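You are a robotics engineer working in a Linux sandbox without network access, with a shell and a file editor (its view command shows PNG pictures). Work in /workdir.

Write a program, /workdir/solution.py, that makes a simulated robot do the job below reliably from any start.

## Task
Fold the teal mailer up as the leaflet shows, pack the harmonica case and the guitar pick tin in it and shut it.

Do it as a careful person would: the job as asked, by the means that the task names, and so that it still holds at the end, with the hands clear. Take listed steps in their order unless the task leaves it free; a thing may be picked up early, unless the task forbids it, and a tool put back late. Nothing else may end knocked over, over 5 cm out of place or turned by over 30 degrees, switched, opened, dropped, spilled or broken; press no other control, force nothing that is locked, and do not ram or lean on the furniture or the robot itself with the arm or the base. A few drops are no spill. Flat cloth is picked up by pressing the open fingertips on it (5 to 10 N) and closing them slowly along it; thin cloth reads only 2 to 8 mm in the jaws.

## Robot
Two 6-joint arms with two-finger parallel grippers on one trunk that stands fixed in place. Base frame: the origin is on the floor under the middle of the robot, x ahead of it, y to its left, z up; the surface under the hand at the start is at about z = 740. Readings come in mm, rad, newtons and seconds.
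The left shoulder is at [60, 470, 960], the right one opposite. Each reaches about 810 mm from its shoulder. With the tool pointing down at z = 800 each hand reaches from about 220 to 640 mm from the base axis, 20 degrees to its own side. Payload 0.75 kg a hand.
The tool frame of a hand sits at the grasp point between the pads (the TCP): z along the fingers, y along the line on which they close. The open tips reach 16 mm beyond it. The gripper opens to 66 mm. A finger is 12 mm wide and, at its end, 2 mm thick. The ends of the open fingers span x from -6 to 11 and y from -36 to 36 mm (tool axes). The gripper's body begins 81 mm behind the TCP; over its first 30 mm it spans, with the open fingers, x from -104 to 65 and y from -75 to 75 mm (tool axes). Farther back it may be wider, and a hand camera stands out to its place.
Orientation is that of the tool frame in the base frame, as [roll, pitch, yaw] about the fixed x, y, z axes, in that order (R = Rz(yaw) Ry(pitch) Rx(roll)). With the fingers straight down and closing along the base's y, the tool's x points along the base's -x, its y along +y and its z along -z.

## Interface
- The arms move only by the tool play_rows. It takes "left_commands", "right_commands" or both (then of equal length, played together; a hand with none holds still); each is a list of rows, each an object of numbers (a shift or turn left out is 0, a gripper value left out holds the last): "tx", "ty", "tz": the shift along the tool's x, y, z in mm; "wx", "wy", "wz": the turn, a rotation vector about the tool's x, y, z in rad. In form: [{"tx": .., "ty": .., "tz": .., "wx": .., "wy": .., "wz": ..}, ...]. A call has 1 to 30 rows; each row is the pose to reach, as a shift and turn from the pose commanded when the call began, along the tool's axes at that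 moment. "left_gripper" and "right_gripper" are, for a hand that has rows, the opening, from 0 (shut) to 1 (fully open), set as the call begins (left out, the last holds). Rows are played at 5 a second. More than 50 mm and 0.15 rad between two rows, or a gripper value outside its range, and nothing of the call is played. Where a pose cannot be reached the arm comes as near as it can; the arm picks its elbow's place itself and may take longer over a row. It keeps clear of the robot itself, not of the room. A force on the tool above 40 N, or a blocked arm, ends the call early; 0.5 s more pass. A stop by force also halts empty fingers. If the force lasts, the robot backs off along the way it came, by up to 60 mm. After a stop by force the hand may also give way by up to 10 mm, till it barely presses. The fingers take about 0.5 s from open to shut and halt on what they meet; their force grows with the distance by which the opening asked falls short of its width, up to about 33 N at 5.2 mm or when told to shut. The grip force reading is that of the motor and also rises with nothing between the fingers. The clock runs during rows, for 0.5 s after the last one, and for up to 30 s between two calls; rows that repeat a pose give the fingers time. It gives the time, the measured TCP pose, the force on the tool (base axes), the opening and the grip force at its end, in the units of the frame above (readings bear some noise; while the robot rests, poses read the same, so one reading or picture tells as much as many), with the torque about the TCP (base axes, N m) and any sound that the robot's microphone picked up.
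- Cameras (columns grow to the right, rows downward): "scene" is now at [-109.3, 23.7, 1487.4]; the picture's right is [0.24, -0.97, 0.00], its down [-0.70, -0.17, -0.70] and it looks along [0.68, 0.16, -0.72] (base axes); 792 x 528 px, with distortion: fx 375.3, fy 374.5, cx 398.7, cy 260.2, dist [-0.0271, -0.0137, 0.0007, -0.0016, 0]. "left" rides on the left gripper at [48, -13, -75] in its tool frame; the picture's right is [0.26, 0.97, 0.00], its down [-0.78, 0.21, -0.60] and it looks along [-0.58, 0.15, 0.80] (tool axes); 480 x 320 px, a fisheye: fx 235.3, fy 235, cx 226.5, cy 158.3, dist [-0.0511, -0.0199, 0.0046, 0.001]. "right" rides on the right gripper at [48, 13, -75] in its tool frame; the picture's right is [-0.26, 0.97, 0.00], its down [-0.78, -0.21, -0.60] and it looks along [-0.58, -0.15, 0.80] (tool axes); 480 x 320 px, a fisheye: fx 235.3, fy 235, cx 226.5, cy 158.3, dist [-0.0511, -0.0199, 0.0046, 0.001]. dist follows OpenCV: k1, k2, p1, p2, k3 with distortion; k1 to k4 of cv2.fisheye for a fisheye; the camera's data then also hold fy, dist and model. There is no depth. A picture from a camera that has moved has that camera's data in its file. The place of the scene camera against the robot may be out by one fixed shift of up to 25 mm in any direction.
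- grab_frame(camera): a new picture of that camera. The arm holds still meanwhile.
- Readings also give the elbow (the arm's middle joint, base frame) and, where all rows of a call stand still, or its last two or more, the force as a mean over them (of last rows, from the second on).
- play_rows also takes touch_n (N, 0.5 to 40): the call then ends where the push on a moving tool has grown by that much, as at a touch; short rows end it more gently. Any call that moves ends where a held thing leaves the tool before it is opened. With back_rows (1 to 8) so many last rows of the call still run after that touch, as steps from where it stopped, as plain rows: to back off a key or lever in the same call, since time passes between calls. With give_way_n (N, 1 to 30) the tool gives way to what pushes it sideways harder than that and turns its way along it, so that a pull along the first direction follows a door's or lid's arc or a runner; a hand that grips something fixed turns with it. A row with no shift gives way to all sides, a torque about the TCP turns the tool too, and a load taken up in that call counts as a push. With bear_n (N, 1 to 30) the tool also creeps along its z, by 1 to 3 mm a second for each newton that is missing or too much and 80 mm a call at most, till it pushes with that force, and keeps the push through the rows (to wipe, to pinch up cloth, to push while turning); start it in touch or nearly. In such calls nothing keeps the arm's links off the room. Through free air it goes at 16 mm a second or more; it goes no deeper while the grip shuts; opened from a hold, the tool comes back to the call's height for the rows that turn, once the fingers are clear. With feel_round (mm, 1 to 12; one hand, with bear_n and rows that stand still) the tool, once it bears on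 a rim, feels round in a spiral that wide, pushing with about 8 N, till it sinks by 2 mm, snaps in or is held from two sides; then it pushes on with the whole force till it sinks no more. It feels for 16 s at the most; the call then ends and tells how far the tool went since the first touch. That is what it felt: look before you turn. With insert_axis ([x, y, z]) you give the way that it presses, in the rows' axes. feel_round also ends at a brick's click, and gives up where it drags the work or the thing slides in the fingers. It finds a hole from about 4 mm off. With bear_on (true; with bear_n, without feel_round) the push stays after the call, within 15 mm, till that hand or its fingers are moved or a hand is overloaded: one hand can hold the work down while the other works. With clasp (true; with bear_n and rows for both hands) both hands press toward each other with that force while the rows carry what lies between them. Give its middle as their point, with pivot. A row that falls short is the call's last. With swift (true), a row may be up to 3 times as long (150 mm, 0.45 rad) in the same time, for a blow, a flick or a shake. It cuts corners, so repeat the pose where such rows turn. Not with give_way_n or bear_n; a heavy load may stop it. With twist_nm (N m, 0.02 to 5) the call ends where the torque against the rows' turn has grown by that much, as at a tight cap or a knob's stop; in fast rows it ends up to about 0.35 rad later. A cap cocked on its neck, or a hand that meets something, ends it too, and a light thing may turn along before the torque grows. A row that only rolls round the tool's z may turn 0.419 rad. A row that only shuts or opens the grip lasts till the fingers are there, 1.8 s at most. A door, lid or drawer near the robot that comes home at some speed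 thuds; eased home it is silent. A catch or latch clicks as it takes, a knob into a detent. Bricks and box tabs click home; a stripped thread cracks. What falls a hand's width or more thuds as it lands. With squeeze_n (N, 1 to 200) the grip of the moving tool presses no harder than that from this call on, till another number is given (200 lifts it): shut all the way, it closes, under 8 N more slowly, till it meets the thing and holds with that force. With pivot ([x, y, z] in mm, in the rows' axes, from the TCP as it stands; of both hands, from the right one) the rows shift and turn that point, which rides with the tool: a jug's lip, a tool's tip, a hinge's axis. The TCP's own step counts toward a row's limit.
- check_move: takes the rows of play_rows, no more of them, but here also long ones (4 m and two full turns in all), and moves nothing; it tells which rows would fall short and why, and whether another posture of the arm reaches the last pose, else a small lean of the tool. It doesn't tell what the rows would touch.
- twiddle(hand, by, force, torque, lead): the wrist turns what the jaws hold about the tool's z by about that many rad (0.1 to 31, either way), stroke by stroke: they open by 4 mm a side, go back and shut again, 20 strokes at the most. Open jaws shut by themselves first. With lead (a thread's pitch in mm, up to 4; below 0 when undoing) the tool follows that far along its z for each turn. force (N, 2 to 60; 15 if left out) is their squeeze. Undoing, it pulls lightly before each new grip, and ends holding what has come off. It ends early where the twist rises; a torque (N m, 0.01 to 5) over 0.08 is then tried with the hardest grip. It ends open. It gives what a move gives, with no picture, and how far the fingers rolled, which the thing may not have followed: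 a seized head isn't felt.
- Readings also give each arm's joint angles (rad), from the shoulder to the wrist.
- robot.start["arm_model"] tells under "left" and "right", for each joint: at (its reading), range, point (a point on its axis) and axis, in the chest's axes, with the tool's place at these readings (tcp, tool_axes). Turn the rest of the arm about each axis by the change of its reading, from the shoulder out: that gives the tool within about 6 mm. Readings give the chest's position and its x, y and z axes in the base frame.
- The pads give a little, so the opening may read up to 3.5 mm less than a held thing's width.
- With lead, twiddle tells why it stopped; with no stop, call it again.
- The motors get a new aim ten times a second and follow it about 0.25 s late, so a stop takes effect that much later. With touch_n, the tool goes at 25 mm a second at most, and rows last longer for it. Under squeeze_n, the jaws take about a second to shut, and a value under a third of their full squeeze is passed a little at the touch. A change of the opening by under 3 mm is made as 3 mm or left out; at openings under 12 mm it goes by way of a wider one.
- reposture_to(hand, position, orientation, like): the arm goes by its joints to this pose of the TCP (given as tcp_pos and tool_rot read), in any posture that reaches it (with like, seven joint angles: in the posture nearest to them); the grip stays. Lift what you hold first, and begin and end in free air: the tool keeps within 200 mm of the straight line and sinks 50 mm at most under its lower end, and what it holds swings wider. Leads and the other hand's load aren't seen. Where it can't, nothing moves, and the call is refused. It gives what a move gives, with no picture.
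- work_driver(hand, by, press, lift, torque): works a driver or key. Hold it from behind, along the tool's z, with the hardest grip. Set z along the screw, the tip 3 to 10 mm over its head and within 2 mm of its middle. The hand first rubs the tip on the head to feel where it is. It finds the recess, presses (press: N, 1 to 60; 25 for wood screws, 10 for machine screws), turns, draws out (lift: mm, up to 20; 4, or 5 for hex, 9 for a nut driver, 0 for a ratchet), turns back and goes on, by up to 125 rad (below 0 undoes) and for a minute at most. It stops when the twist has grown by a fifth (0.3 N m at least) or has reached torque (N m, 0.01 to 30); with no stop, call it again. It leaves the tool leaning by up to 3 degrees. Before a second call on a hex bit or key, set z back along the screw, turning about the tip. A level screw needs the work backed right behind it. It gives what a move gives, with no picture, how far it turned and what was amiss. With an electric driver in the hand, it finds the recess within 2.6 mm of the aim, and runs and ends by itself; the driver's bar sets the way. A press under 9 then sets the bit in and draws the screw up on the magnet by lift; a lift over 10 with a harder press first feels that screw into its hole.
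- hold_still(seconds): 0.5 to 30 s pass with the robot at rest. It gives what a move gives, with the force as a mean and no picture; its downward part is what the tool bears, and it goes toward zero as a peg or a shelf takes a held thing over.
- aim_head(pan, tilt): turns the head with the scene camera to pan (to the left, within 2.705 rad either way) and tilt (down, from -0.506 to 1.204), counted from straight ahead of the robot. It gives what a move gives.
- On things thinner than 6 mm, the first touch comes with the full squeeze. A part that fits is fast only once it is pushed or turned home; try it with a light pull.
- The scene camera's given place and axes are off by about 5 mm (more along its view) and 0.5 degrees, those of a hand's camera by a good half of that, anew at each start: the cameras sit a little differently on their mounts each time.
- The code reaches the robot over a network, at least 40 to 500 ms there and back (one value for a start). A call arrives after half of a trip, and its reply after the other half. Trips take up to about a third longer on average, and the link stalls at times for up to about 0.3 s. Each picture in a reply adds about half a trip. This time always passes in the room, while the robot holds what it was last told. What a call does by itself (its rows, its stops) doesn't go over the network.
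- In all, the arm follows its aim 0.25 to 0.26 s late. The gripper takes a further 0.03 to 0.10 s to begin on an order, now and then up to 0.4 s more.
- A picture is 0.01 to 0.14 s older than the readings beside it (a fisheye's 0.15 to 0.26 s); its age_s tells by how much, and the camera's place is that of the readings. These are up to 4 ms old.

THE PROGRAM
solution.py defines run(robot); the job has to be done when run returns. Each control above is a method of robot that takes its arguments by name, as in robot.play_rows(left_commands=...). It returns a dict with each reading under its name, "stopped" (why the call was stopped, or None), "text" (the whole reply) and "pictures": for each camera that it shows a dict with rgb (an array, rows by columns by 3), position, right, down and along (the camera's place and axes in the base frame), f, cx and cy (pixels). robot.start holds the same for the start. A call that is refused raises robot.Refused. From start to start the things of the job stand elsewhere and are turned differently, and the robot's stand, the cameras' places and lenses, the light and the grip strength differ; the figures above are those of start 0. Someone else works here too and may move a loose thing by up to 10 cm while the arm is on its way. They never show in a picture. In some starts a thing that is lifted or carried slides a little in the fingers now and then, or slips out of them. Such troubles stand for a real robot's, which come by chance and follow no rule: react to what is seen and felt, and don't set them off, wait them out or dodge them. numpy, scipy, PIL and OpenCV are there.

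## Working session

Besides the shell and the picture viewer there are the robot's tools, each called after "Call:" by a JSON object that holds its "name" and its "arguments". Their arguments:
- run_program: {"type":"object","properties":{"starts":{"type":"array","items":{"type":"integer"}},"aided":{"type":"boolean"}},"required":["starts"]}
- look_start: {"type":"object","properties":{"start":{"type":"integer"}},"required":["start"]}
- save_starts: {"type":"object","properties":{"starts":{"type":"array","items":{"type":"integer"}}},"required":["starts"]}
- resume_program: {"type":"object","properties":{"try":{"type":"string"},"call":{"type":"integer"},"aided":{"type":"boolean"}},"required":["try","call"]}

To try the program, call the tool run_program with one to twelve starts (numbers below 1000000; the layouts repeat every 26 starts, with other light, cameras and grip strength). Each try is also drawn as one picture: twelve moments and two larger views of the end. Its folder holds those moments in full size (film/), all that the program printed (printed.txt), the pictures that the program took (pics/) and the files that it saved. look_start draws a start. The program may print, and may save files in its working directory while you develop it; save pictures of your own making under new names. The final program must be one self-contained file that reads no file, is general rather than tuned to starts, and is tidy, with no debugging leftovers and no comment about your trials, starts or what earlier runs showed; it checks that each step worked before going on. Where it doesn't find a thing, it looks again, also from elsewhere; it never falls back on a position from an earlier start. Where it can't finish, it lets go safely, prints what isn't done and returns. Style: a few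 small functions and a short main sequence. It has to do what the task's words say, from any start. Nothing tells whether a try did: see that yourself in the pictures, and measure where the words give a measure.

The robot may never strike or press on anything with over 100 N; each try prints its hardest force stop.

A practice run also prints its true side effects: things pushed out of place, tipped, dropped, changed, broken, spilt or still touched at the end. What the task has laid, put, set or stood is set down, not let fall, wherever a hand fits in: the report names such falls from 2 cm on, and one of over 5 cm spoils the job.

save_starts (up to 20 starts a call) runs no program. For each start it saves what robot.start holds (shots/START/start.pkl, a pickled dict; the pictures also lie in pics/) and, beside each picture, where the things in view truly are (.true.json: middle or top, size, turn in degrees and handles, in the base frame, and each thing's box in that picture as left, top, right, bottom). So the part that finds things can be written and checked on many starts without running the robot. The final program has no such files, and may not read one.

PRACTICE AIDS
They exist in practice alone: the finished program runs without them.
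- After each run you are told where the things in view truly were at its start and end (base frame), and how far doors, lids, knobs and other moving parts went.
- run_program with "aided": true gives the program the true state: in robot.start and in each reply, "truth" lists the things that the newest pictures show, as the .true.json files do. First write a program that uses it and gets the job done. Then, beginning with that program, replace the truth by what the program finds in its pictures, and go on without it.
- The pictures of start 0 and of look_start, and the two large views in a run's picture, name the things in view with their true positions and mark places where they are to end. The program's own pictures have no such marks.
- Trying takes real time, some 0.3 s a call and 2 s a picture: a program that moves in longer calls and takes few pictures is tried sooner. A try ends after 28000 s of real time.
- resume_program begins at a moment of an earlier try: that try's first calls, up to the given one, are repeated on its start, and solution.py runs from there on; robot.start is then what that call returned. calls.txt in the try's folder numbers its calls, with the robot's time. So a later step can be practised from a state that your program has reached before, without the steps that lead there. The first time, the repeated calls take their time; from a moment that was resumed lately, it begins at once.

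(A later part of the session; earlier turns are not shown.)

Call:
{"name": "run_program", "arguments": {"starts": [1,2,3,4,6,8,17,21], "aided": true}}

```text
start 1: the program ran to its end; ended at 1165 s after 817 calls; force stops 0; side effects: parcel flap is still touched; picture: runs/049_start1/film.png
truly, at the start (base frame, mm): teal mailer middle [258.0, 12.0, 741.0], turned -107.0 degrees; harmonica case middle [332.0, 406.0, 751.0], turned 26.0 degrees; teal mailer inside top [262.0, 10.0, 743.0], turned -107.0 degrees; guitar pick tin middle [302.0, -288.0, 749.0], turned -73.0 degrees; teal mailer left wall top middle [303.0, 162.0, 741.0], turned to 0.0 degrees (shut 90.0, open 0.0); teal mailer left inner wall middle [313.0, 196.0, 741.0], turned to 0.0 degrees (shut 90.0, open 0.0); teal mailer left outer wall middle [293.0, 127.0, 741.0], turned to -0.0 degrees (shut 90.0, open 0.0); teal mailer right back ear middle [308.0, -117.0, 741.0], turned to 0.0 degrees (shut 90.0, open 0.0); teal mailer right outer wall middle [223.0, -104.0, 741.0], turned to -0.0 degrees (shut 90.0, open 0.0); teal mailer back wall middle [341.0, -13.0, 741.0], turned to -0.0 degrees (shut 90.0, open 0.0); teal mailer right wall top middle [213.0, -139.0, 741.0], turned to 0.0 degrees (shut 90.0, open 0.0); teal mailer left back ear middle [371.0, 91.0, 741.0], turned to 0.0 degrees (shut 90.0, open 0.0); teal mailer left front ear middle [208.0, 140.0, 741.0], turned to -0.0 degrees (shut 90.0, open 0.0); teal mailer right lid wing middle [393.0, -134.0, 741.0], turned to 0.0 degrees (shut 90.0, open 0.0); teal mailer right inner wall middle [203.0, -172.0, 741.0], turned to 0.0 degrees (shut 90.0, open 0.0); teal mailer right front ear middle [145.0,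 -68.0, 741.0], turned to -0.0 degrees (shut 90.0, open 0.0)
truly, at the end (base frame, mm): teal mailer middle [339.0, -162.0, 741.0], turned -80.0 degrees; harmonica case middle [363.0, -138.0, 754.0], turned 6.0 degrees; teal mailer inside top [343.0, -161.0, 743.0], turned -80.0 degrees; guitar pick tin middle [320.0, -177.0, 752.0], turned 8.0 degrees; teal mailer right lid wing middle [380.0, -246.0, 855.0], turned to 56.2 degrees (shut 90.0, open 0.0); teal mailer tuck flap middle [351.0, -160.0, 923.0], turned to 52.4 degrees (shut 90.0, open 0.0); teal mailer right wall top middle [354.0, -246.0, 806.0], turned to 93.0 degrees (shut 90.0, open 0.0); teal mailer lid middle [385.0, -154.0, 858.0], turned to 9.9 degrees (shut 90.0, open 0.0); teal mailer right inner wall middle [353.0, -242.0, 774.0], turned to 86.3 degrees (shut 90.0, open 0.0); teal mailer right outer wall middle [354.0, -249.0, 774.0], turned to 89.6 degrees (shut 90.0, open 0.0); teal mailer right front ear middle [324.0, -251.0, 773.0], turned to 89.8 degrees (shut 90.0, open 0.0); teal mailer front wall middle [286.0, -171.0, 774.0], turned to 89.6 degrees (shut 90.0, open 0.0); teal mailer back wall middle [393.0, -153.0, 774.0], turned to 89.5 degrees (shut 90.0, open 0.0); teal mailer left lid wing middle [349.0, -73.0, 855.0], turned to 67.1 degrees (shut 90.0, open 0.0); teal mailer left wall top middle [325.0, -78.0, 806.0], turned to 93.6 degrees (shut 90.0, open 0.0); teal mailer left inner wall middle [325.0, -82.0, 774.0], turned to 85.7 degrees (shut 90.0, open 0.0)
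truly, parts that move: teal mailer left wall top turns from 90 (shut) to 0 (open) degrees: 0 at the start, -5.4 to 98.5 on the way, 93.6 at the end; teal mailer left inner wall turns from 90 (shut) to 0 (open) degrees: 0 at the start, 0 to 107.4 on the way, 85.7 at the end; teal mailer left outer wall turns from 90 (shut) to 0 (open) degrees: -0 at the start, -0 to 90.6 on the way, 89.6 at the end; teal mailer right back ear turns from 90 (shut) to 0 (open) degrees: 0 at the start, -77.5 to 172 on the way, 89.5 at the end; teal mailer right outer wall turns from 90 (shut) to 0 (open) degrees: -0 at the start, -0 to 90.6 on the way, 89.6 at the end; teal mailer back wall turns from 90 (shut) to 0 (open) degrees: -0 at the start, -0 to 160.9 on the way, 89.5 at the end; teal mailer right wall top turns from 90 (shut) to 0 (open) degrees: 0 at the start, -7 to 98.9 on the way, 93 at the end; teal mailer left back ear turns from 90 (shut) to 0 (open) degrees: 0 at the start, -77.5 to 172 on the way, 89.5 at the end
tuck the flap in: stopped in row 5 (left hand): the arm was blocked; the commanded pose is now the measured one
tuck the flap in: stopped in row 4 (left hand): the arm was blocked; the commanded pose is now the measured one
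tuck the flap in: the left hand can't reach [ 357. -211.  994.]
Not done: tuck the flap in, press the lid shut

start 2: the program ran to its end; ended at 1039 s after 870 calls; force stops 0; side effects: parcel right dust is still touched; picture: runs/049_start2/film.png
truly, at the start (base frame, mm): teal mailer middle [308.0, -106.0, 741.0], turned -132.0 degrees; harmonica case middle [432.0, 252.0, 751.0], turned 154.0 degrees; teal mailer inside top [311.0, -109.0, 743.0], turned -132.0 degrees; guitar pick tin middle [312.0, -372.0, 749.0], turned -19.0 degrees; teal mailer lid middle [434.0, -222.0, 741.0], turned to -0.0 degrees (shut 90.0, open 0.0); teal mailer right lid wing middle [366.0, -296.0, 741.0], turned to 0.0 degrees (shut 90.0, open 0.0); teal mailer tuck flap middle [494.0, -277.0, 741.0], turned to -0.0 degrees (shut 90.0, open 0.0); teal mailer left front ear middle [318.0, 32.0, 741.0], turned to -0.0 degrees (shut 90.0, open 0.0); teal mailer left outer wall middle [389.0, -17.0, 741.0], turned to -0.0 degrees (shut 90.0, open 0.0); teal mailer left wall top middle [414.0, 10.0, 741.0], turned to 0.0 degrees (shut 90.0, open 0.0); teal mailer back wall middle [372.0, -165.0, 741.0], turned to -0.0 degrees (shut 90.0, open 0.0); teal mailer right back ear middle [297.0, -244.0, 741.0], turned to 0.0 degrees (shut 90.0, open 0.0); teal mailer left inner wall middle [437.0, 36.0, 741.0], turned to 0.0 degrees (shut 90.0, open 0.0); teal mailer left lid wing middle [502.0, -147.0, 741.0], turned to 0.0 degrees (shut 90.0, open 0.0); teal mailer front wall middle [244.0, -48.0, 741.0], turned to 0.0 degrees (shut 90.0, open 0.0); teal mailer left back ear middle [444.0, -83.0, 741.0], turned to 0.0 degrees (shut 90.0, open 0.0)
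truly, at the end (base frame, mm): teal mailer middle [342.0, -164.0, 741.0], turned -82.0 degrees; harmonica case middle [367.0, -138.0, 754.0], turned -176.0 degrees; teal mailer inside top [346.0, -164.0, 743.0], turned -82.0 degrees; guitar pick tin middle [320.0, -178.0, 752.0], turned 1.0 degrees; teal mailer right lid wing middle [379.0, -250.0, 854.0], turned to 56.0 degrees (shut 90.0, open 0.0); teal mailer tuck flap middle [352.0, -163.0, 924.0], turned to 49.7 degrees (shut 90.0, open 0.0); teal mailer right wall top middle [353.0, -249.0, 806.0], turned to 93.0 degrees (shut 90.0, open 0.0); teal mailer lid middle [386.0, -158.0, 858.0], turned to 11.6 degrees (shut 90.0, open 0.0); teal mailer right inner wall middle [353.0, -245.0, 774.0], turned to 86.4 degrees (shut 90.0, open 0.0); teal mailer right front ear middle [323.0, -253.0, 773.0], turned to 89.7 degrees (shut 90.0, open 0.0); teal mailer right outer wall middle [354.0, -252.0, 774.0], turned to 89.6 degrees (shut 90.0, open 0.0); teal mailer front wall middle [288.0, -172.0, 774.0], turned to 89.6 degrees (shut 90.0, open 0.0); teal mailer back wall middle [396.0, -157.0, 774.0], turned to 89.2 degrees (shut 90.0, open 0.0); teal mailer left lid wing middle [353.0, -75.0, 854.0], turned to 65.2 degrees (shut 90.0, open 0.0); teal mailer left wall top middle [330.0, -80.0, 806.0], turned to 93.1 degrees (shut 90.0, open 0.0); teal mailer left inner wall middle [330.0, -84.0, 774.0], turned to 86.2 degrees (shut 90.0, open 0.0)
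truly, parts that move: teal mailer lid turns from 90 (shut) to 0 (open) degrees: -0 at the start, -84.3 to 55.4 on the way, 11.6 at the end; teal mailer right lid wing turns from 90 (shut) to 0 (open) degrees: 0 at the start, 0 to 120.6 on the way, 56 at the end; teal mailer tuck flap turns from 90 (shut) to 0 (open) degrees: -0 at the start, -0 to 104.4 on the way, 49.7 at the end; teal mailer left front ear turns from 90 (shut) to 0 (open) degrees: -0 at the start, -37.4 to 172 on the way, 89.5 at the end; teal mailer left outer wall turns from 90 (shut) to 0 (open) degrees: -0 at the start, -0 to 90.6 on the way, 89.6 at the end; teal mailer left wall top turns from 90 (shut) to 0 (open) degrees: 0 at the start, -3.9 to 98.8 on the way, 93.1 at the end; teal mailer back wall turns from 90 (shut) to 0 (open) degrees: -0 at the start, -0 to 161 on the way, 89.2 at the end; teal mailer right back ear turns from 90 (shut) to 0 (open) degrees: 0 at the start, -77.9 to 172 on the way, 89.5 at the end
fold the back wall: the back stands at -1 degrees
tuck the flap in: stopped in row 4 (left hand): the arm was blocked; the commanded pose is now the measured one
tuck the flap in: stopped in row 3 (left hand): the arm was blocked; the commanded pose is now the measured one
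tuck the flap in: the left hand can't reach [ 360. -216.  996.]
Not done: tuck the flap in, press the lid shut

start 3: the program ran to its end; ended at 1248 s after 868 calls; force stops 0; side effects: none; picture: runs/049_start3/film.png
truly, at the start (base frame, mm): teal mailer middle [328.0, 12.0, 741.0], turned -75.0 degrees; harmonica case middle [290.0, 334.0, 751.0], turned -75.0 degrees; teal mailer inside top [332.0, 13.0, 743.0], turned -75.0 degrees; guitar pick tin middle [409.0, -323.0, 749.0], turned -116.0 degrees; teal mailer left outer wall middle [297.0, 128.0, 741.0], turned to -0.0 degrees (shut 90.0, open 0.0); teal mailer left wall top middle [287.0, 163.0, 741.0], turned to 0.0 degrees (shut 90.0, open 0.0); teal mailer left back ear middle [382.0, 139.0, 741.0], turned to 0.0 degrees (shut 90.0, open 0.0); teal mailer left inner wall middle [278.0, 197.0, 741.0], turned to 0.0 degrees (shut 90.0, open 0.0); teal mailer left front ear middle [218.0, 94.0, 741.0], turned to -0.0 degrees (shut 90.0, open 0.0); teal mailer back wall middle [412.0, 34.0, 741.0], turned to -0.0 degrees (shut 90.0, open 0.0); teal mailer left lid wing middle [467.0, 154.0, 741.0], turned to 0.0 degrees (shut 90.0, open 0.0); teal mailer right outer wall middle [360.0, -105.0, 741.0], turned to -0.0 degrees (shut 90.0, open 0.0); teal mailer right front ear middle [275.0, -116.0, 741.0], turned to -0.0 degrees (shut 90.0, open 0.0); teal mailer right wall top middle [370.0, -140.0, 741.0], turned to 0.0 degrees (shut 90.0, open 0.0); teal mailer front wall middle [245.0, -11.0, 741.0], turned to 0.0 degrees (shut 90.0, open 0.0); teal mailer right inner wall middle [379.0, -174.0, 741.0], turned to 0.0 degrees (shut 90.0, open 0.0)
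truly, at the end (base frame, mm): teal mailer middle [359.0, 22.0, 742.0], turned -87.0 degrees; harmonica case middle [386.0, 38.0, 754.0], turned -178.0 degrees; teal mailer inside top [363.0, 22.0, 743.0], turned -87.0 degrees; guitar pick tin middle [341.0, -11.0, 752.0], turned 3.0 degrees; teal mailer left lid wing middle [368.0, 111.0, 848.0], turned to 61.1 degrees (shut 90.0, open 0.0); teal mailer left wall top middle [354.0, 107.0, 806.0], turned to 94.0 degrees (shut 90.0, open 0.0); teal mailer left outer wall middle [353.0, 110.0, 774.0], turned to 89.6 degrees (shut 90.0, open 0.0); teal mailer left inner wall middle [354.0, 103.0, 774.0], turned to 85.3 degrees (shut 90.0, open 0.0); teal mailer right lid wing middle [377.0, -62.0, 847.0], turned to 70.5 degrees (shut 90.0, open 0.0); teal mailer right wall top middle [364.0, -63.0, 806.0], turned to 94.9 degrees (shut 90.0, open 0.0); teal mailer tuck flap middle [345.0, 21.0, 907.0], turned to 62.4 degrees (shut 90.0, open 0.0); teal mailer right outer wall middle [364.0, -67.0, 774.0], turned to 89.6 degrees (shut 90.0, open 0.0); teal mailer right inner wall middle [363.0, -60.0, 774.0], turned to 84.5 degrees (shut 90.0, open 0.0); teal mailer lid middle [393.0, 24.0, 855.0], turned to 20.7 degrees (shut 90.0, open 0.0); teal mailer front wall middle [305.0, 19.0, 774.0], turned to 89.9 degrees (shut 90.0, open 0.0); teal mailer back wall middle [412.0, 25.0, 774.0], turned to 90.5 degrees (shut 90.0, open 0.0)
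truly, parts that move: teal mailer left outer wall turns from 90 (shut) to 0 (open) degrees: -0 at the start, -0 to 90.6 on the way, 89.6 at the end; teal mailer left wall top turns from 90 (shut) to 0 (open) degrees: 0 at the start, -5.7 to 97.9 on the way, 94 at the end; teal mailer left back ear turns from 90 (shut) to 0 (open) degrees: 0 at the start, -77.8 to 172 on the way, 89.5 at the end; teal mailer left inner wall turns from 90 (shut) to 0 (open) degrees: 0 at the start, 0 to 109.2 on the way, 85.3 at the end; teal mailer left front ear turns from 90 (shut) to 0 (open) degrees: -0 at the start, -62.4 to 172 on the way, 89.5 at the end; teal mailer back wall turns from 90 (shut) to 0 (open) degrees: -0 at the start, -0 to 161 on the way, 90.5 at the end; teal mailer left lid wing turns from 90 (shut) to 0 (open) degrees: 0 at the start, -1.5 to 116.8 on the way, 61.1 at the end; teal mailer right outer wall turns from 90 (shut) to 0 (open) degrees: -0 at the start, -0 to 90.6 on the way, 89.6 at the end
tuck the flap in: stopped in row 8 (left hand): the arm was blocked; the commanded pose is now the measured one
tuck the flap in: stopped in row 5 (left hand): the arm was blocked; the commanded pose is now the measured one
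tuck the flap in: stopped in row 7 (left hand): the arm was blocked; the commanded pose is now the measured one
Not done: tuck the flap in, press the lid shut

start 4: the program ran to its end; ended at 1030 s after 743 calls; force stops 0; side effects: none; picture: runs/049_start4/film.png
truly, at the start (base frame, mm): teal mailer middle [364.0, 138.0, 741.0], turned -87.0 degrees; harmonica case middle [354.0, 484.0, 751.0], turned 56.0 degrees; teal mailer inside top [368.0, 138.0, 743.0], turned -87.0 degrees; guitar pick tin middle [419.0, -151.0, 749.0], turned -44.0 degrees; teal mailer right front ear middle [286.0, 24.0, 741.0], turned to -0.0 degrees (shut 90.0, open 0.0); teal mailer right outer wall middle [372.0, 17.0, 741.0], turned to -0.0 degrees (shut 90.0, open 0.0); teal mailer right wall top middle [374.0, -19.0, 741.0], turned to 0.0 degrees (shut 90.0, open 0.0); teal mailer right inner wall middle [376.0, -54.0, 741.0], turned to 0.0 degrees (shut 90.0, open 0.0); teal mailer front wall middle [278.0, 133.0, 741.0], turned to 0.0 degrees (shut 90.0, open 0.0); teal mailer right back ear middle [456.0, 35.0, 741.0], turned to 0.0 degrees (shut 90.0, open 0.0); teal mailer back wall middle [451.0, 143.0, 741.0], turned to -0.0 degrees (shut 90.0, open 0.0); teal mailer left front ear middle [273.0, 241.0, 741.0], turned to -0.0 degrees (shut 90.0, open 0.0); teal mailer left inner wall middle [353.0, 330.0, 741.0], turned to 0.0 degrees (shut 90.0, open 0.0); teal mailer left wall top middle [355.0, 295.0, 741.0], turned to 0.0 degrees (shut 90.0, open 0.0); teal mailer left outer wall middle [357.0, 259.0, 741.0], turned to -0.0 degrees (shut 90.0, open 0.0); teal mailer right lid wing middle [542.0, 48.0, 741.0], turned to 0.0 degrees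 (shut 90.0, open 0.0)
truly, at the end (base frame, mm): teal mailer middle [337.0, -182.0, 743.0], turned -93.0 degrees; teal mailer right wall top middle [333.0, -266.0, 809.0], turned to 88.9 degrees (shut 90.0, open 0.0); teal mailer lid middle [338.0, -181.0, 805.0], turned to 91.5 degrees (shut 90.0, open 0.0); teal mailer right lid wing middle [335.0, -259.0, 782.0], turned to 89.1 degrees (shut 90.0, open 0.0); teal mailer right inner wall middle [333.0, -263.0, 777.0], turned to 90.5 degrees (shut 90.0, open 0.0); teal mailer right outer wall middle [333.0, -270.0, 776.0], turned to 89.6 degrees (shut 90.0, open 0.0); teal mailer right front ear middle [302.0, -265.0, 775.0], turned to 89.5 degrees (shut 90.0, open 0.0); teal mailer tuck flap middle [286.0, -179.0, 774.0], turned to 88.1 degrees (shut 90.0, open 0.0); teal mailer front wall middle [283.0, -179.0, 775.0], turned to 89.3 degrees (shut 90.0, open 0.0); teal mailer back wall middle [391.0, -184.0, 775.0], turned to 91.1 degrees (shut 90.0, open 0.0); teal mailer left wall top middle [342.0, -96.0, 806.0], turned to 93.1 degrees (shut 90.0, open 0.0); teal mailer left lid wing middle [343.0, -104.0, 780.0], turned to 88.2 degrees (shut 90.0, open 0.0); teal mailer left inner wall middle [342.0, -100.0, 774.0], turned to 87.0 degrees (shut 90.0, open 0.0); teal mailer left outer wall middle [342.0, -93.0, 774.0], turned to 89.6 degrees (shut 90.0, open 0.0); mailer leaflet middle [744.0, 329.0, 873.0], turned -77.0 degrees
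truly, parts that move: teal mailer right front ear turns from 90 (shut) to 0 (open) degrees: -0 at the start, -55.1 to 172 on the way, 89.5 at the end; teal mailer right outer wall turns from 90 (shut) to 0 (open) degrees: -0 at the start, -0 to 90.6 on the way, 89.6 at the end; teal mailer right wall top turns from 90 (shut) to 0 (open) degrees: 0 at the start, -7.1 to 98.4 on the way, 88.9 at the end; teal mailer right inner wall turns from 90 (shut) to 0 (open) degrees: 0 at the start, 0 to 109.8 on the way, 90.5 at the end; teal mailer front wall turns from 90 (shut) to 0 (open) degrees: 0 at the start, 0 to 154 on the way, 89.3 at the end; teal mailer right back ear turns from 90 (shut) to 0 (open) degrees: 0 at the start, -77.9 to 172 on the way, 89.5 at the end; teal mailer back wall turns from 90 (shut) to 0 (open) degrees: -0 at the start, -0 to 161 on the way, 91.1 at the end; teal mailer left front ear turns from 90 (shut) to 0 (open) degrees: -0 at the start, -55.1 to 172 on the way, 89.5 at the end
press the lid shut: the left hand can't reach [ 306. -174.  868.]
press the lid shut: the left hand can't reach [ 306. -174.  868.]
press the lid shut: the left hand can't reach [ 306. -174.  868.]
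Not done: press the lid shut

start 6: the program ran to its end; ended at 1001 s after 839 calls; force stops 0; side effects: none; picture: runs/049_start6/film.png
truly, at the start (base frame, mm): teal mailer middle [429.0, 88.0, 741.0], turned -48.0 degrees; harmonica case middle [404.0, 413.0, 751.0], turned -172.0 degrees; teal mailer inside top [432.0, 91.0, 743.0], turned -48.0 degrees; guitar pick tin middle [453.0, -245.0, 749.0], turned 150.0 degrees; teal mailer front wall middle [365.0, 30.0, 741.0], turned to 0.0 degrees (shut 90.0, open 0.0); teal mailer right front ear middle [439.0, -50.0, 741.0], turned to -0.0 degrees (shut 90.0, open 0.0); teal mailer left front ear middle [293.0, 111.0, 741.0], turned to -0.0 degrees (shut 90.0, open 0.0); teal mailer left wall top middle [323.0, 204.0, 741.0], turned to 0.0 degrees (shut 90.0, open 0.0); teal mailer left outer wall middle [348.0, 177.0, 741.0], turned to -0.0 degrees (shut 90.0, open 0.0); teal mailer left back ear middle [419.0, 226.0, 741.0], turned to 0.0 degrees (shut 90.0, open 0.0); teal mailer left inner wall middle [300.0, 230.0, 741.0], turned to 0.0 degrees (shut 90.0, open 0.0); teal mailer right outer wall middle [510.0, -2.0, 741.0], turned to -0.0 degrees (shut 90.0, open 0.0); teal mailer right wall top middle [534.0, -28.0, 741.0], turned to 0.0 degrees (shut 90.0, open 0.0); teal mailer left lid wing middle [488.0, 278.0, 741.0], turned to 0.0 degrees (shut 90.0, open 0.0); teal mailer back wall middle [493.0, 146.0, 741.0], turned to -0.0 degrees (shut 90.0, open 0.0); teal mailer right inner wall middle [558.0, -54.0, 741.0], turned to 0.0 degrees (shut 90.0, open 0.0)
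truly, at the end (base frame, mm): teal mailer middle [337.0, -177.0, 741.0], turned -93.0 degrees; teal mailer right wall top middle [332.0, -262.0, 807.0], turned to 88.7 degrees (shut 90.0, open 0.0); teal mailer lid middle [337.0, -177.0, 804.0], turned to 91.4 degrees (shut 90.0, open 0.0); teal mailer right lid wing middle [334.0, -255.0, 780.0], turned to 89.1 degrees (shut 90.0, open 0.0); teal mailer right inner wall middle [332.0, -258.0, 775.0], turned to 90.7 degrees (shut 90.0, open 0.0); teal mailer right outer wall middle [332.0, -266.0, 774.0], turned to 89.6 degrees (shut 90.0, open 0.0); teal mailer right front ear middle [302.0, -260.0, 773.0], turned to 89.5 degrees (shut 90.0, open 0.0); teal mailer back wall middle [390.0, -180.0, 774.0], turned to 91.1 degrees (shut 90.0, open 0.0); teal mailer tuck flap middle [286.0, -174.0, 773.0], turned to 88.2 degrees (shut 90.0, open 0.0); teal mailer front wall middle [283.0, -174.0, 774.0], turned to 89.3 degrees (shut 90.0, open 0.0); teal mailer left wall top middle [342.0, -92.0, 806.0], turned to 93.7 degrees (shut 90.0, open 0.0); teal mailer left lid wing middle [343.0, -100.0, 780.0], turned to 89.0 degrees (shut 90.0, open 0.0); teal mailer left inner wall middle [342.0, -96.0, 774.0], turned to 85.6 degrees (shut 90.0, open 0.0); teal mailer left outer wall middle [342.0, -89.0, 774.0], turned to 89.6 degrees (shut 90.0, open 0.0)
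truly, parts that move: teal mailer front wall turns from 90 (shut) to 0 (open) degrees: 0 at the start, 0 to 152.8 on the way, 89.3 at the end; teal mailer right front ear turns from 90 (shut) to 0 (open) degrees: -0 at the start, -50.8 to 172 on the way, 89.5 at the end; teal mailer left front ear turns from 90 (shut) to 0 (open) degrees: -0 at the start, -50.8 to 172 on the way, 89.5 at the end; teal mailer left wall top turns from 90 (shut) to 0 (open) degrees: 0 at the start, -5.6 to 98.9 on the way, 93.7 at the end; teal mailer left outer wall turns from 90 (shut) to 0 (open) degrees: -0 at the start, -0 to 90.6 on the way, 89.6 at the end; teal mailer left back ear turns from 90 (shut) to 0 (open) degrees: 0 at the start, -78.4 to 172 on the way, 89.5 at the end; teal mailer left inner wall turns from 90 (shut) to 0 (open) degrees: 0 at the start, 0 to 109.1 on the way, 85.6 at the end; teal mailer right outer wall turns from 90 (shut) to 0 (open) degrees: -0 at the start, -0 to 90.5 on the way, 89.6 at the end
fold the back wall: the mailer doesn't slide
press the lid shut: the left hand can't reach [ 298. -171.  870.]
press the lid shut: the left hand can't reach [ 298. -171.  870.]
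press the lid shut: the left hand can't reach [ 297. -171.  857.]
Not done: press the lid shut

start 8: the program ran to its end; ended at 1054 s after 891 calls; force stops 0; side effects: parcel flap is still touched; picture: runs/049_start8/film.png
truly, at the start (base frame, mm): teal mailer middle [372.0, -13.0, 741.0], turned -134.0 degrees; harmonica case middle [370.0, 323.0, 751.0], turned 110.0 degrees; teal mailer inside top [375.0, -16.0, 743.0], turned -134.0 degrees; guitar pick tin middle [316.0, -311.0, 749.0], turned -68.0 degrees; teal mailer left front ear middle [386.0, 124.0, 741.0], turned to -0.0 degrees (shut 90.0, open 0.0); teal mailer front wall middle [310.0, 47.0, 741.0], turned to 0.0 degrees (shut 90.0, open 0.0); teal mailer left outer wall middle [456.0, 73.0, 741.0], turned to -0.0 degrees (shut 90.0, open 0.0); teal mailer left wall top middle [481.0, 99.0, 741.0], turned to 0.0 degrees (shut 90.0, open 0.0); teal mailer right back ear middle [357.0, -151.0, 741.0], turned to 0.0 degrees (shut 90.0, open 0.0); teal mailer left inner wall middle [506.0, 124.0, 741.0], turned to 0.0 degrees (shut 90.0, open 0.0); teal mailer right outer wall middle [288.0, -100.0, 741.0], turned to -0.0 degrees (shut 90.0, open 0.0); teal mailer right front ear middle [235.0, -32.0, 741.0], turned to -0.0 degrees (shut 90.0, open 0.0); teal mailer right wall top middle [263.0, -126.0, 741.0], turned to 0.0 degrees (shut 90.0, open 0.0); teal mailer right inner wall middle [238.0, -151.0, 741.0], turned to 0.0 degrees (shut 90.0, open 0.0); teal mailer right lid wing middle [425.0, -205.0, 741.0], turned to 0.0 degrees (shut 90.0, open 0.0); teal mailer left back ear middle [509.0, 5.0, 741.0], turned to 0.0 degrees (shut 90.0, open 0.0)
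truly, at the end (base frame, mm): teal mailer middle [342.0, -151.0, 741.0], turned -81.0 degrees; harmonica case middle [369.0, -129.0, 754.0], turned 7.0 degrees; teal mailer inside top [346.0, -151.0, 743.0], turned -81.0 degrees; guitar pick tin middle [326.0, -174.0, 752.0], turned 5.0 degrees; teal mailer right lid wing middle [382.0, -238.0, 855.0], turned to 52.7 degrees (shut 90.0, open 0.0); teal mailer right wall top middle [355.0, -235.0, 806.0], turned to 92.9 degrees (shut 90.0, open 0.0); teal mailer tuck flap middle [353.0, -149.0, 923.0], turned to 52.0 degrees (shut 90.0, open 0.0); teal mailer lid middle [387.0, -144.0, 858.0], turned to 10.4 degrees (shut 90.0, open 0.0); teal mailer right inner wall middle [354.0, -232.0, 774.0], turned to 86.4 degrees (shut 90.0, open 0.0); teal mailer right outer wall middle [355.0, -239.0, 774.0], turned to 89.6 degrees (shut 90.0, open 0.0); teal mailer right front ear middle [325.0, -240.0, 773.0], turned to 89.9 degrees (shut 90.0, open 0.0); teal mailer front wall middle [288.0, -159.0, 774.0], turned to 89.6 degrees (shut 90.0, open 0.0); teal mailer back wall middle [396.0, -143.0, 774.0], turned to 89.4 degrees (shut 90.0, open 0.0); teal mailer left lid wing middle [353.0, -61.0, 854.0], turned to 65.2 degrees (shut 90.0, open 0.0); teal mailer left wall top middle [329.0, -67.0, 806.0], turned to 92.8 degrees (shut 90.0, open 0.0); teal mailer left inner wall middle [329.0, -71.0, 774.0], turned to 86.6 degrees (shut 90.0, open 0.0)
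truly, parts that move: teal mailer left front ear turns from 90 (shut) to 0 (open) degrees: -0 at the start, -48 to 172 on the way, 89.9 at the end; teal mailer front wall turns from 90 (shut) to 0 (open) degrees: 0 at the start, 0 to 152 on the way, 89.6 at the end; teal mailer left outer wall turns from 90 (shut) to 0 (open) degrees: -0 at the start, -0 to 90.6 on the way, 89.6 at the end; teal mailer left wall top turns from 90 (shut) to 0 (open) degrees: 0 at the start, -5 to 98.8 on the way, 92.8 at the end; teal mailer right back ear turns from 90 (shut) to 0 (open) degrees: 0 at the start, -77.4 to 172 on the way, 89.5 at the end; teal mailer left inner wall turns from 90 (shut) to 0 (open) degrees: 0 at the start, 0 to 110 on the way, 86.6 at the end; teal mailer right outer wall turns from 90 (shut) to 0 (open) degrees: -0 at the start, -0 to 90.6 on the way, 89.6 at the end; teal mailer right front ear turns from 90 (shut) to 0 (open) degrees: -0 at the start, -48 to 172 on the way, 89.9 at the end
tuck the flap in: stopped in row 7 (left hand): the arm was blocked; the commanded pose is now the measured one
tuck the flap in: stopped in row 2 (left hand): the arm was blocked; the commanded pose is now the measured one
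tuck the flap in: the left hand can't reach [ 352. -210.  996.]
Not done: tuck the flap in, press the lid shut

start 17: the program ran to its end; ended at 1078 s after 810 calls; force stops 0; side effects: parcel right roll is still touched; pick tin does not stay where it was left; picture: runs/049_start17/film.png
truly, at the start (base frame, mm): teal mailer middle [346.0, -91.0, 741.0], turned -139.0 degrees; harmonica case middle [460.0, 216.0, 751.0], turned -164.0 degrees; teal mailer inside top [349.0, -94.0, 743.0], turned -139.0 degrees; guitar pick tin middle [308.0, -391.0, 749.0], turned 116.0 degrees; teal mailer right lid wing middle [382.0, -287.0, 741.0], turned to 0.0 degrees (shut 90.0, open 0.0); teal mailer right back ear middle [320.0, -227.0, 741.0], turned to 0.0 degrees (shut 90.0, open 0.0); teal mailer lid middle [458.0, -221.0, 741.0], turned to -0.0 degrees (shut 90.0, open 0.0); teal mailer back wall middle [403.0, -157.0, 741.0], turned to -0.0 degrees (shut 90.0, open 0.0); teal mailer tuck flap middle [512.0, -282.0, 741.0], turned to -0.0 degrees (shut 90.0, open 0.0); teal mailer left front ear middle [372.0, 44.0, 741.0], turned to -0.0 degrees (shut 90.0, open 0.0); teal mailer right outer wall middle [255.0, -171.0, 741.0], turned to -0.0 degrees (shut 90.0, open 0.0); teal mailer right wall top middle [228.0, -194.0, 741.0], turned to 0.0 degrees (shut 90.0, open 0.0); teal mailer front wall middle [289.0, -26.0, 741.0], turned to 0.0 degrees (shut 90.0, open 0.0); teal mailer left outer wall middle [437.0, -12.0, 741.0], turned to -0.0 degrees (shut 90.0, open 0.0); teal mailer left lid wing middle [535.0, -155.0, 741.0], turned to 0.0 degrees (shut 90.0, open 0.0); teal mailer left wall top middle [464.0, 12.0, 741.0],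 turned to 0.0 degrees (shut 90.0, open 0.0)
truly, at the end (base frame, mm): teal mailer middle [374.0, -181.0, 779.0], turned -86.0 degrees; harmonica case middle [382.0, -152.0, 787.0], turned -172.0 degrees; teal mailer inside top [378.0, -180.0, 781.0], turned -86.0 degrees; guitar pick tin middle [344.0, -200.0, 786.0], turned -172.0 degrees; teal mailer right lid wing middle [369.0, -234.0, 912.0], turned to 67.4 degrees (shut 90.0, open 0.0); teal mailer right wall top middle [361.0, -248.0, 862.0], turned to 86.7 degrees (shut 90.0, open 0.0); teal mailer right inner wall middle [370.0, -252.0, 832.0], turned to 92.6 degrees (shut 90.0, open 0.0); teal mailer right outer wall middle [371.0, -259.0, 833.0], turned to 89.6 degrees (shut 90.0, open 0.0); teal mailer right front ear middle [342.0, -260.0, 823.0], turned to 89.5 degrees (shut 90.0, open 0.0); teal mailer lid middle [384.0, -148.0, 899.0], turned to 11.1 degrees (shut 90.0, open 0.0); teal mailer tuck flap middle [331.0, -138.0, 945.0], turned to 61.7 degrees (shut 90.0, open 0.0); teal mailer front wall middle [313.0, -181.0, 795.0], turned to 89.7 degrees (shut 90.0, open 0.0); teal mailer back wall middle [417.0, -166.0, 823.0], turned to 89.6 degrees (shut 90.0, open 0.0); teal mailer left wall top middle [350.0, -84.0, 816.0], turned to 93.7 degrees (shut 90.0, open 0.0); teal mailer left lid wing middle [358.0, -68.0, 866.0], turned to 67.1 degrees (shut 90.0, open 0.0); teal mailer left inner wall middle [360.0, -95.0, 788.0], turned to 85.7 degrees (shut 90.0, open 0.0)
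truly, parts that move: teal mailer right lid wing turns from 90 (shut) to 0 (open) degrees: 0 at the start, 0 to 115.6 on the way, 67.4 at the end; teal mailer right back ear turns from 90 (shut) to 0 (open) degrees: 0 at the start, -77.4 to 172 on the way, 89.5 at the end; teal mailer lid turns from 90 (shut) to 0 (open) degrees: -0 at the start, -85 to 54.9 on the way, 11.1 at the end; teal mailer back wall turns from 90 (shut) to 0 (open) degrees: -0 at the start, -0 to 160.9 on the way, 89.6 at the end; teal mailer tuck flap turns from 90 (shut) to 0 (open) degrees: -0 at the start, -0 to 106.2 on the way, 61.7 at the end; teal mailer left front ear turns from 90 (shut) to 0 (open) degrees: -0 at the start, -52.8 to 172 on the way, 89.5 at the end; teal mailer right outer wall turns from 90 (shut) to 0 (open) degrees: -0 at the start, -0 to 90.5 on the way, 89.6 at the end; teal mailer right wall top turns from 90 (shut) to 0 (open) degrees: 0 at the start, -5.5 to 99 on the way, 86.7 at the end
pack the pick tin: the guitar pick tin isn't in the fingers
tuck the flap in: stopped in row 8 (left hand): the arm was blocked; the commanded pose is now the measured one
tuck the flap in: stopped in row 4 (left hand): the arm was blocked; the commanded pose is now the measured one
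tuck the flap in: the mailer isn't seen as expected
Not done: tuck the flap in, press the lid shut

start 21: the program ran to its end; ended at 1330 s after 805 calls; force stops 0; side effects: parcel right roll is still touched; picture: runs/049_start21/film.png
truly, at the start (base frame, mm): teal mailer middle [366.0, 99.0, 741.0], turned -65.0 degrees; harmonica case middle [284.0, 413.0, 751.0], turned -135.0 degrees; teal mailer inside top [369.0, 101.0, 743.0], turned -65.0 degrees; guitar pick tin middle [415.0, -245.0, 749.0], turned -177.0 degrees; teal mailer left back ear middle [396.0, 234.0, 741.0], turned to 0.0 degrees (shut 90.0, open 0.0); teal mailer left outer wall middle [314.0, 209.0, 741.0], turned to -0.0 degrees (shut 90.0, open 0.0); teal mailer left lid wing middle [478.0, 263.0, 741.0], turned to 0.0 degrees (shut 90.0, open 0.0); teal mailer left wall top middle [299.0, 241.0, 741.0], turned to 0.0 degrees (shut 90.0, open 0.0); teal mailer left inner wall middle [284.0, 273.0, 741.0], turned to 0.0 degrees (shut 90.0, open 0.0); teal mailer back wall middle [444.0, 136.0, 741.0], turned to -0.0 degrees (shut 90.0, open 0.0); teal mailer lid middle [521.0, 172.0, 741.0], turned to -0.0 degrees (shut 90.0, open 0.0); teal mailer right front ear middle [335.0, -36.0, 741.0], turned to -0.0 degrees (shut 90.0, open 0.0); teal mailer left front ear middle [242.0, 161.0, 741.0], turned to -0.0 degrees (shut 90.0, open 0.0); teal mailer front wall middle [288.0, 62.0, 741.0], turned to 0.0 degrees (shut 90.0, open 0.0); teal mailer right outer wall middle [417.0, -10.0, 741.0], turned to -0.0 degrees (shut 90.0, open 0.0); teal mailer tuck flap middle [594.0, 207.0, 741.0], turned to -0.0 degrees (shut 90.0, open 0.0)
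truly, at the end (base frame, mm): teal mailer middle [335.0, -186.0, 769.0], turned -77.0 degrees; harmonica case middle [359.0, -152.0, 771.0], turned -168.0 degrees; teal mailer inside top [339.0, -185.0, 770.0], turned -77.0 degrees; guitar pick tin middle [313.0, -144.0, 770.0], turned -168.0 degrees; teal mailer right wall top middle [358.0, -250.0, 852.0], turned to 85.0 degrees (shut 90.0, open 0.0); teal mailer right lid wing middle [382.0, -234.0, 895.0], turned to 70.3 degrees (shut 90.0, open 0.0); teal mailer right front ear middle [327.0, -265.0, 823.0], turned to 89.5 degrees (shut 90.0, open 0.0); teal mailer right inner wall middle [355.0, -255.0, 821.0], turned to 94.3 degrees (shut 90.0, open 0.0); teal mailer right outer wall middle [357.0, -261.0, 821.0], turned to 89.6 degrees (shut 90.0, open 0.0); teal mailer lid middle [385.0, -148.0, 876.0], turned to 11.1 degrees (shut 90.0, open 0.0); teal mailer tuck flap middle [350.0, -141.0, 935.0], turned to 67.4 degrees (shut 90.0, open 0.0); teal mailer front wall middle [285.0, -189.0, 806.0], turned to 89.9 degrees (shut 90.0, open 0.0); teal mailer back wall middle [390.0, -167.0, 794.0], turned to 90.3 degrees (shut 90.0, open 0.0); teal mailer left wall top middle [320.0, -89.0, 811.0], turned to 94.1 degrees (shut 90.0, open 0.0); teal mailer left lid wing middle [346.0, -66.0, 853.0], turned to 54.4 degrees (shut 90.0, open 0.0); teal mailer left inner wall middle [319.0, -100.0, 781.0], turned to 86.1 degrees (shut 90.0, open 0.0)
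truly, parts that move: teal mailer left back ear turns from 90 (shut) to 0 (open) degrees: 0 at the start, -78.1 to 172 on the way, 89.5 at the end; teal mailer left outer wall turns from 90 (shut) to 0 (open) degrees: -0 at the start, -0 to 90.6 on the way, 89.6 at the end; teal mailer left lid wing turns from 90 (shut) to 0 (open) degrees: 0 at the start, -1.3 to 117.2 on the way, 54.4 at the end; teal mailer left wall top turns from 90 (shut) to 0 (open) degrees: 0 at the start, 0 to 98.3 on the way, 94.1 at the end; teal mailer left inner wall turns from 90 (shut) to 0 (open) degrees: 0 at the start, -9.8 to 109.3 on the way, 86.1 at the end; teal mailer back wall turns from 90 (shut) to 0 (open) degrees: -0 at the start, -0 to 161.1 on the way, 90.3 at the end; teal mailer lid turns from 90 (shut) to 0 (open) degrees: -0 at the start, -85.7 to 56.6 on the way, 11.1 at the end; teal mailer right front ear turns from 90 (shut) to 0 (open) degrees: -0 at the start, -51.6 to 172 on the way, 89.5 at the end
move the harmonica case aside: stopped in row 12 (left hand): the held thing left the tool; the commanded pose is now the measured one
tuck the flap in: the mailer isn't seen as expected
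tuck the flap in: the mailer isn't seen as expected
tuck the flap in: the mailer isn't seen as expected
Not done: tuck the flap in, press the lid shut
```

```bash
cd /workdir
./tr 049_start4 'tuck the flap' . | head -32 | cut -c1-170; ./tr 049_start3 'tuck the flap' . | head -24 | cut -c1-170
```

```text
== 049_start4 t=1020
 972 tuck_flap:20 r -63,214,141 lag -1,0,-1 F 2,-0,-1 w0.0 [-4,-1,-0] 
 974 tuck_flap:20 r -23,118,91 lag -1,0,-1 F -2,1,1 w0.0 [-4,-1,-0] 
 976 tuck_flap:20 r -20,83,78 lag 0,-0,-1 F -3,1,2 w0.0 [-4,-1,-0] 
 977 tuck_flap:20 r -18,82,70 lag -2,1,-3 F -3,3,4 w0.0 [-4,-1,-0] 
 979 tuck_flap:20 r -18,82,69 lag -0,0,1 F 1,2,16 w0.0 [-4,-1,-0] 
 979 tuck flap in 381 -8 4 e5,0,1 | 
 983 tuck_flap:22 l -4,-36,235 lag -0,-1,1 F -3,5,-2 w65.9 [-5,-0,-1] 
 984 tuck_flap:23 l 2,-46,196 lag 1,1,-2 F 1,-1,1 w65.9 [-5,-0,-1] 
 988 tuck_flap:24 l -6,-39,123 lag -14,-6,1 F -1,-1,4 w65.9 [-6,-0,-1] lw 86 LI 31 rw 86 FL 113
 990 tuck_flap:25 l -5,-35,123 lag -25,-10,-3 F 4,-7,2 w44.4 [-6,-0,-1] FL 121
 992 tuck_flap:26 l 6,-38,106 lag -25,-7,-6 F -2,5,5 w44.5 [-6,-0,-1] FL 136
 994 tuck_flap:27 l 6,-38,105 lag -24,-7,-6 F 3,-2,9 w45.1 [-6,-0,-1] 
 995 tuck_flap:27 l -10,-39,97 lag -9,-6,3 F 2,1,2 w44.8 [-6,-0,-1] LI 52 FL 126
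 996 tuck_flap:27 l -19,-43,96 lag -0,-2,4 F 2,4,1 w44.7 [-6,-0,-1] LI 56 FL 118
 999 tuck_flap:28 l -41,-48,75 lag 15,3,6 F 1,1,3 w47.5 [-6,-0,-1] LI 76 FL 101
 1001 tuck_flap:29 l -34,-40,81 lag 2,-5,7 F -2,4,1 w47.0 [-6,-0,-1] LI 80
 1003 tuck_flap:30 l -43,-43,79 lag 0,-2,6 F 3,-6,-1 w65.9 [-6,-0,-1] 
 1006 tuck_flap:31 l -45,-42,62 lag -3,-3,-3 F -5,10,20 w65.7 [-6,-0,-1] lw 89 LI 92 FL 88
 1008 tuck_flap:32 l -45,-42,62 lag -3,-3,-3 F -6,12,24 w65.8 [-6,-0,-1] 
 1010 tuck_flap:34 l -44,-44,62 lag -3,-1,-3 F -0,1,5 w65.9 [-6,-0,-1] 
 1011 tuck_flap:35 l -57,-18,123 lag -2,-0,-0 F 3,-5,-2 w65.9 [-6,-0,-1] 
 1014 tuck_flap:36 l -35,235,141 lag -1,0,-1 F 3,-1,-2 w65.9 [-6,-0,-1] 
 1016 tuck_flap:37 r -18,80,69 lag -0,1,1 F -3,2,1 w0.0 [-5,1,-1] 
 1017 tuck_flap:37 r -22,115,90 lag 1,2,2 F 3,-2,-4 w0.0 [-14,-40,-1] tilt 8 rw 89
 1019 tuck_flap:37 r -64,213,139 lag -0,0,1 F 4,-1,-4 w0.0 [ -46,-170,-5] tilt 24 
 1020 tuck_flap:37 r -64,215,139 lag 0,-2,1 F 2,-2,-3 w65.5 [ -44,-174,-7] tilt 1 ri 90 rt 89
1020 tuck flap in 341 -178 -3 e4,4,-0 | 
 !! 1020 MISHAP press the lid shut: Mishap("the left hand can't reach [ 306,-174,868]")
 !! 1020 MISHAP press the lid shut: Mishap("the left hand can't reach [ 306,-174,868]")
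 !! 1020 MISHAP press the lid shut: Mishap("the left hand can't reach [ 306,-174,868]")
== 049_start3 t=1248
 1096 tuck_flap:20 r -58,226,142 lag -1,0,-2 F 3,-1,-1 w0.0 [-8,-4,-1] 
 1098 tuck_flap:20 r -23,120,89 lag -0,-1,1 F -2,2,2 w0.0 [-8,-4,-1] 
 1100 tuck_flap:20 r -20,84,76 lag 0,-1,1 F -2,1,2 w0.0 [-8,-4,-1] 
 1101 tuck_flap:20 r -18,82,70 lag -2,1,-3 F -2,1,4 w0.0 [-8,-4,-1] 
 1103 tuck_flap:20 r -19,82,68 lag 1,1,1 F 2,0,18 w0.0 [-9,-5,-1] 
1103 tuck flap in 386 -1 1 e9,3,1 | 
 1108 tuck_flap:22 l -1,-37,236 lag 0,-1,-0 F -3,5,-1 w66.0 [-9,-3,-1] 
 1110 tuck_flap:23 l 4,-45,195 lag 1,0,-2 F 1,-1,1 w66.0 [-9,-3,-1] 
 1114 tuck_flap:24 l -5,-34,118 lag -16,-11,5 F -0,-0,2 w66.0 [-9,-3,-1] FL 62
 1116 tuck_flap:25 l 1,-29,122 lag -32,-16,-3 F 6,-6,-0 w47.4 [-16,-0,2] lw 69 LI 19 rw 72 FL 65
 1119 tuck_flap:26 l 13,-30,110 lag -32,-15,-12 F -4,10,13 w47.4 [-16,-0,2] LI 16 FL 81
 1121 tuck_flap:27 l 12,-30,108 lag -31,-15,-10 F -0,13,16 w48.0 [-16,-0,2] 
 1123 tuck_flap:27 l 10,-31,108 lag -30,-14,-9 F 4,12,18 w48.3 [-16,-1,2] 
 1125 tuck_flap:27 l 10,-31,108 lag -29,-14,-9 F 3,18,21 w48.6 [-16,-1,2] 
 1128 tuck_flap:28 l 15,-32,105 lag 0,0,0 F 1,-0,3 w48.6 r -22,78,68 lag 0,-0,0 F -1,2,4 w0.0 [-16,-1,2] LI 20 FL 97
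 !! 1128 MISHAP tuck the flap in: Mishap('stopped in row 8 (left hand): the arm was blocked; the commanded pose is now the measured one')
 1130 l 14,-32,104 lag 1,0,1 F -1,0,1 w56.4 [-16,-1,2] 
 1132 l -35,3,170 lag 2,-1,3 F 2,-5,-1 w56.4 [-18,-0,3] FL 62
 1136 l -51,225,143 lag -1,1,-3 F 4,-2,-1 w56.4 [-16,6,1] 
 1137 l -51,225,143 lag -1,1,-3 F 4,-1,-2 w66.0 [-16,6,1] 
 1139 [-16,6,1] 
 1141 r -24,114,90 lag -1,-1,0 F 3,-2,-3 w0.0 [-17,5,1] 
 1143 r -58,222,142 lag -1,2,-2 F 3,-1,-2 w0.0 [-17,5,1] 
```

```bash
cd /workdir && for s in 1 2 3 6 8 17 21; do ./tr 049_start$s 'tuck the wings' 'wings:(19|22|23|25)' | grep -v '!!' | sed 's/ r -\?[0-9].*w3[0-9.]* \[/ [/' | cut -c1-150; done
```

```text
== 049_start1 t=1165 [ 0,-2,0] 
 1021 tuck_wings:19 l -28,55,96 lag 9,9,-1 F 4,-1,-3 w35.6 [-9,-1,-1] LI 55
 1033 tuck_wings:22 l 7,83,128 lag 2,-1,1 F -3,1,0 w35.6 [-11,-0,-1] rw 80 lw 80 LI 21
 1037 tuck_wings:25 l -72,225,140 lag -1,-1,0 F 3,-1,-2 w35.6 [-11,-0,-1] 
 1039 tuck_wings:25 [-11,-0,-1] 
 1041 tuck_wings:25 l -73,226,140 lag 0,-1,-0 F 4,-1,-2 w66.0 r -64,225,141 lag 1,1,-1 F 0,1,-1 w66.0 [-11,-0,-1] 
== 049_start2 t=1039
 934 tuck_wings:19 l -32,54,95 lag 12,10,-2 F 4,-1,1 w36.4 [-14,-1,1] LI 55 lw 112
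 944 tuck_wings:22 l 7,82,128 lag 0,-1,1 F -4,2,2 w35.5 [-15,-3,-0] rw 80 LI 21 lw 80
 948 tuck_wings:25 l -66,225,141 lag -1,-0,-1 F 3,-1,-1 w35.5 [-15,-3,-0] 
 949 tuck_wings:25 [-15,-3,-0] 
 950 tuck_wings:25 l -66,227,140 lag -0,-1,-0 F 3,0,-2 w65.5 r -67,225,141 lag -1,-0,-1 F 3,-1,-1 w65.7 [-15,-3,-0] 
== 049_start3 t=1248 [-10,-5,-1] 
 1071 tuck_wings:19 l -31,55,95 lag 9,9,-3 F 4,-1,1 w36.3 [-19,-6,-1] LI 57
 1083 tuck_wings:22 l 3,82,126 lag 1,-0,2 F -4,3,2 w36.0 [-19,-5,0] lw 81 LI 22 rw 80
 1088 tuck_wings:25 l -66,224,141 lag -1,-1,-1 F 4,-1,-1 w36.0 [-19,-5,0] 
 1090 tuck_wings:25 [-19,-5,0] 
 1092 tuck_wings:25 l -68,224,141 lag 0,-1,-1 F 3,-1,-2 w66.0 r -65,226,141 lag -1,0,-1 F 3,-1,-3 w66.0 [-19,-5,0] 
== 049_start6 t=994
 935 tuck_wings:19 l -30,55,96 lag 10,9,-2 F 4,-1,-2 w35.9 [-9,3,1] LI 56
 945 tuck_wings:22 l 6,82,129 lag 1,-0,-0 F -3,2,1 w35.5 [-11,4,2] lw 81 LI 22 rw 80
 949 tuck_wings:25 l -66,230,140 lag -0,-1,-0 F 4,-1,-1 w35.5 [-11,4,2] 
 950 tuck_wings:25 [-11,4,2] 
 952 tuck_wings:25 l -66,231,140 lag 1,-2,-0 F 3,-0,-0 w65.9 r -70,221,142 lag -1,0,-2 F 3,-2,-2 w65.9 [-11,4,2] 
== 049_start8 t=1054 [ 2,-3,-1] 
 942 tuck_wings:19 l -31,54,98 lag 11,10,-4 F 5,-2,0 w36.4 [-5,1,1] LI 55 lw 119
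 953 tuck_wings:22 l 6,82,128 lag 1,-1,0 F -4,2,2 w36.6 [-7,2,1] rw 80 LI 21 lw 81
 956 tuck_wings:25 l -67,229,141 lag -0,-1,-1 F 4,-1,-2 w36.6 [-7,2,1] 
 958 tuck_wings:25 [-7,2,1] 
 960 tuck_wings:25 l -68,229,140 lag 0,-1,-0 F 3,-0,-2 w65.6 r -70,223,140 lag -0,-1,0 F 4,-1,-2 w65.8 [-7,2,1] 
== 049_start17 t=1076
 969 tuck_wings:19 l -27,55,97 lag 8,9,-2 F 4,-1,0 w36.3 [-7,6,1] LI 55
 980 tuck_wings:22 l 8,81,130 lag 1,0,-0 F -3,2,1 w35.8 [-9,7,1] rw 79 LI 20 lw 80
 984 tuck_wings:25 l -69,221,140 lag -1,-1,-0 F 4,-0,-1 w35.8 [-9,7,1] 
 986 tuck_wings:25 [-9,7,1] 
 988 tuck_wings:25 l -69,221,140 lag -1,-1,-0 F 2,-1,-2 w65.9 r -64,230,140 lag -0,-1,-0 F 3,-0,-1 w65.7 [-9,7,1] 
== 049_start21 t=1308
 1218 tuck_wings:19 l -29,56,95 lag 9,8,-2 F 4,-0,-1 w36.0 [-7,-2,-0] LI 57
 1231 tuck_wings:22 l 4,82,128 lag 2,-0,1 F -4,2,2 w36.0 [-8,-3,1] lw 81 LI 21 rw 80
 1236 tuck_wings:25 l -71,226,140 lag -1,-0,-0 F 3,-1,-3 w36.0 [-8,-3,1] 
 1239 tuck_wings:25 [-8,-3,1] 
 1241 tuck_wings:25 l -72,227,140 lag -0,-1,-0 F -0,0,-0 w66.0 r -68,224,141 lag -0,1,-1 F 1,0,-0 w66.0 [-8,-3,1] 
```

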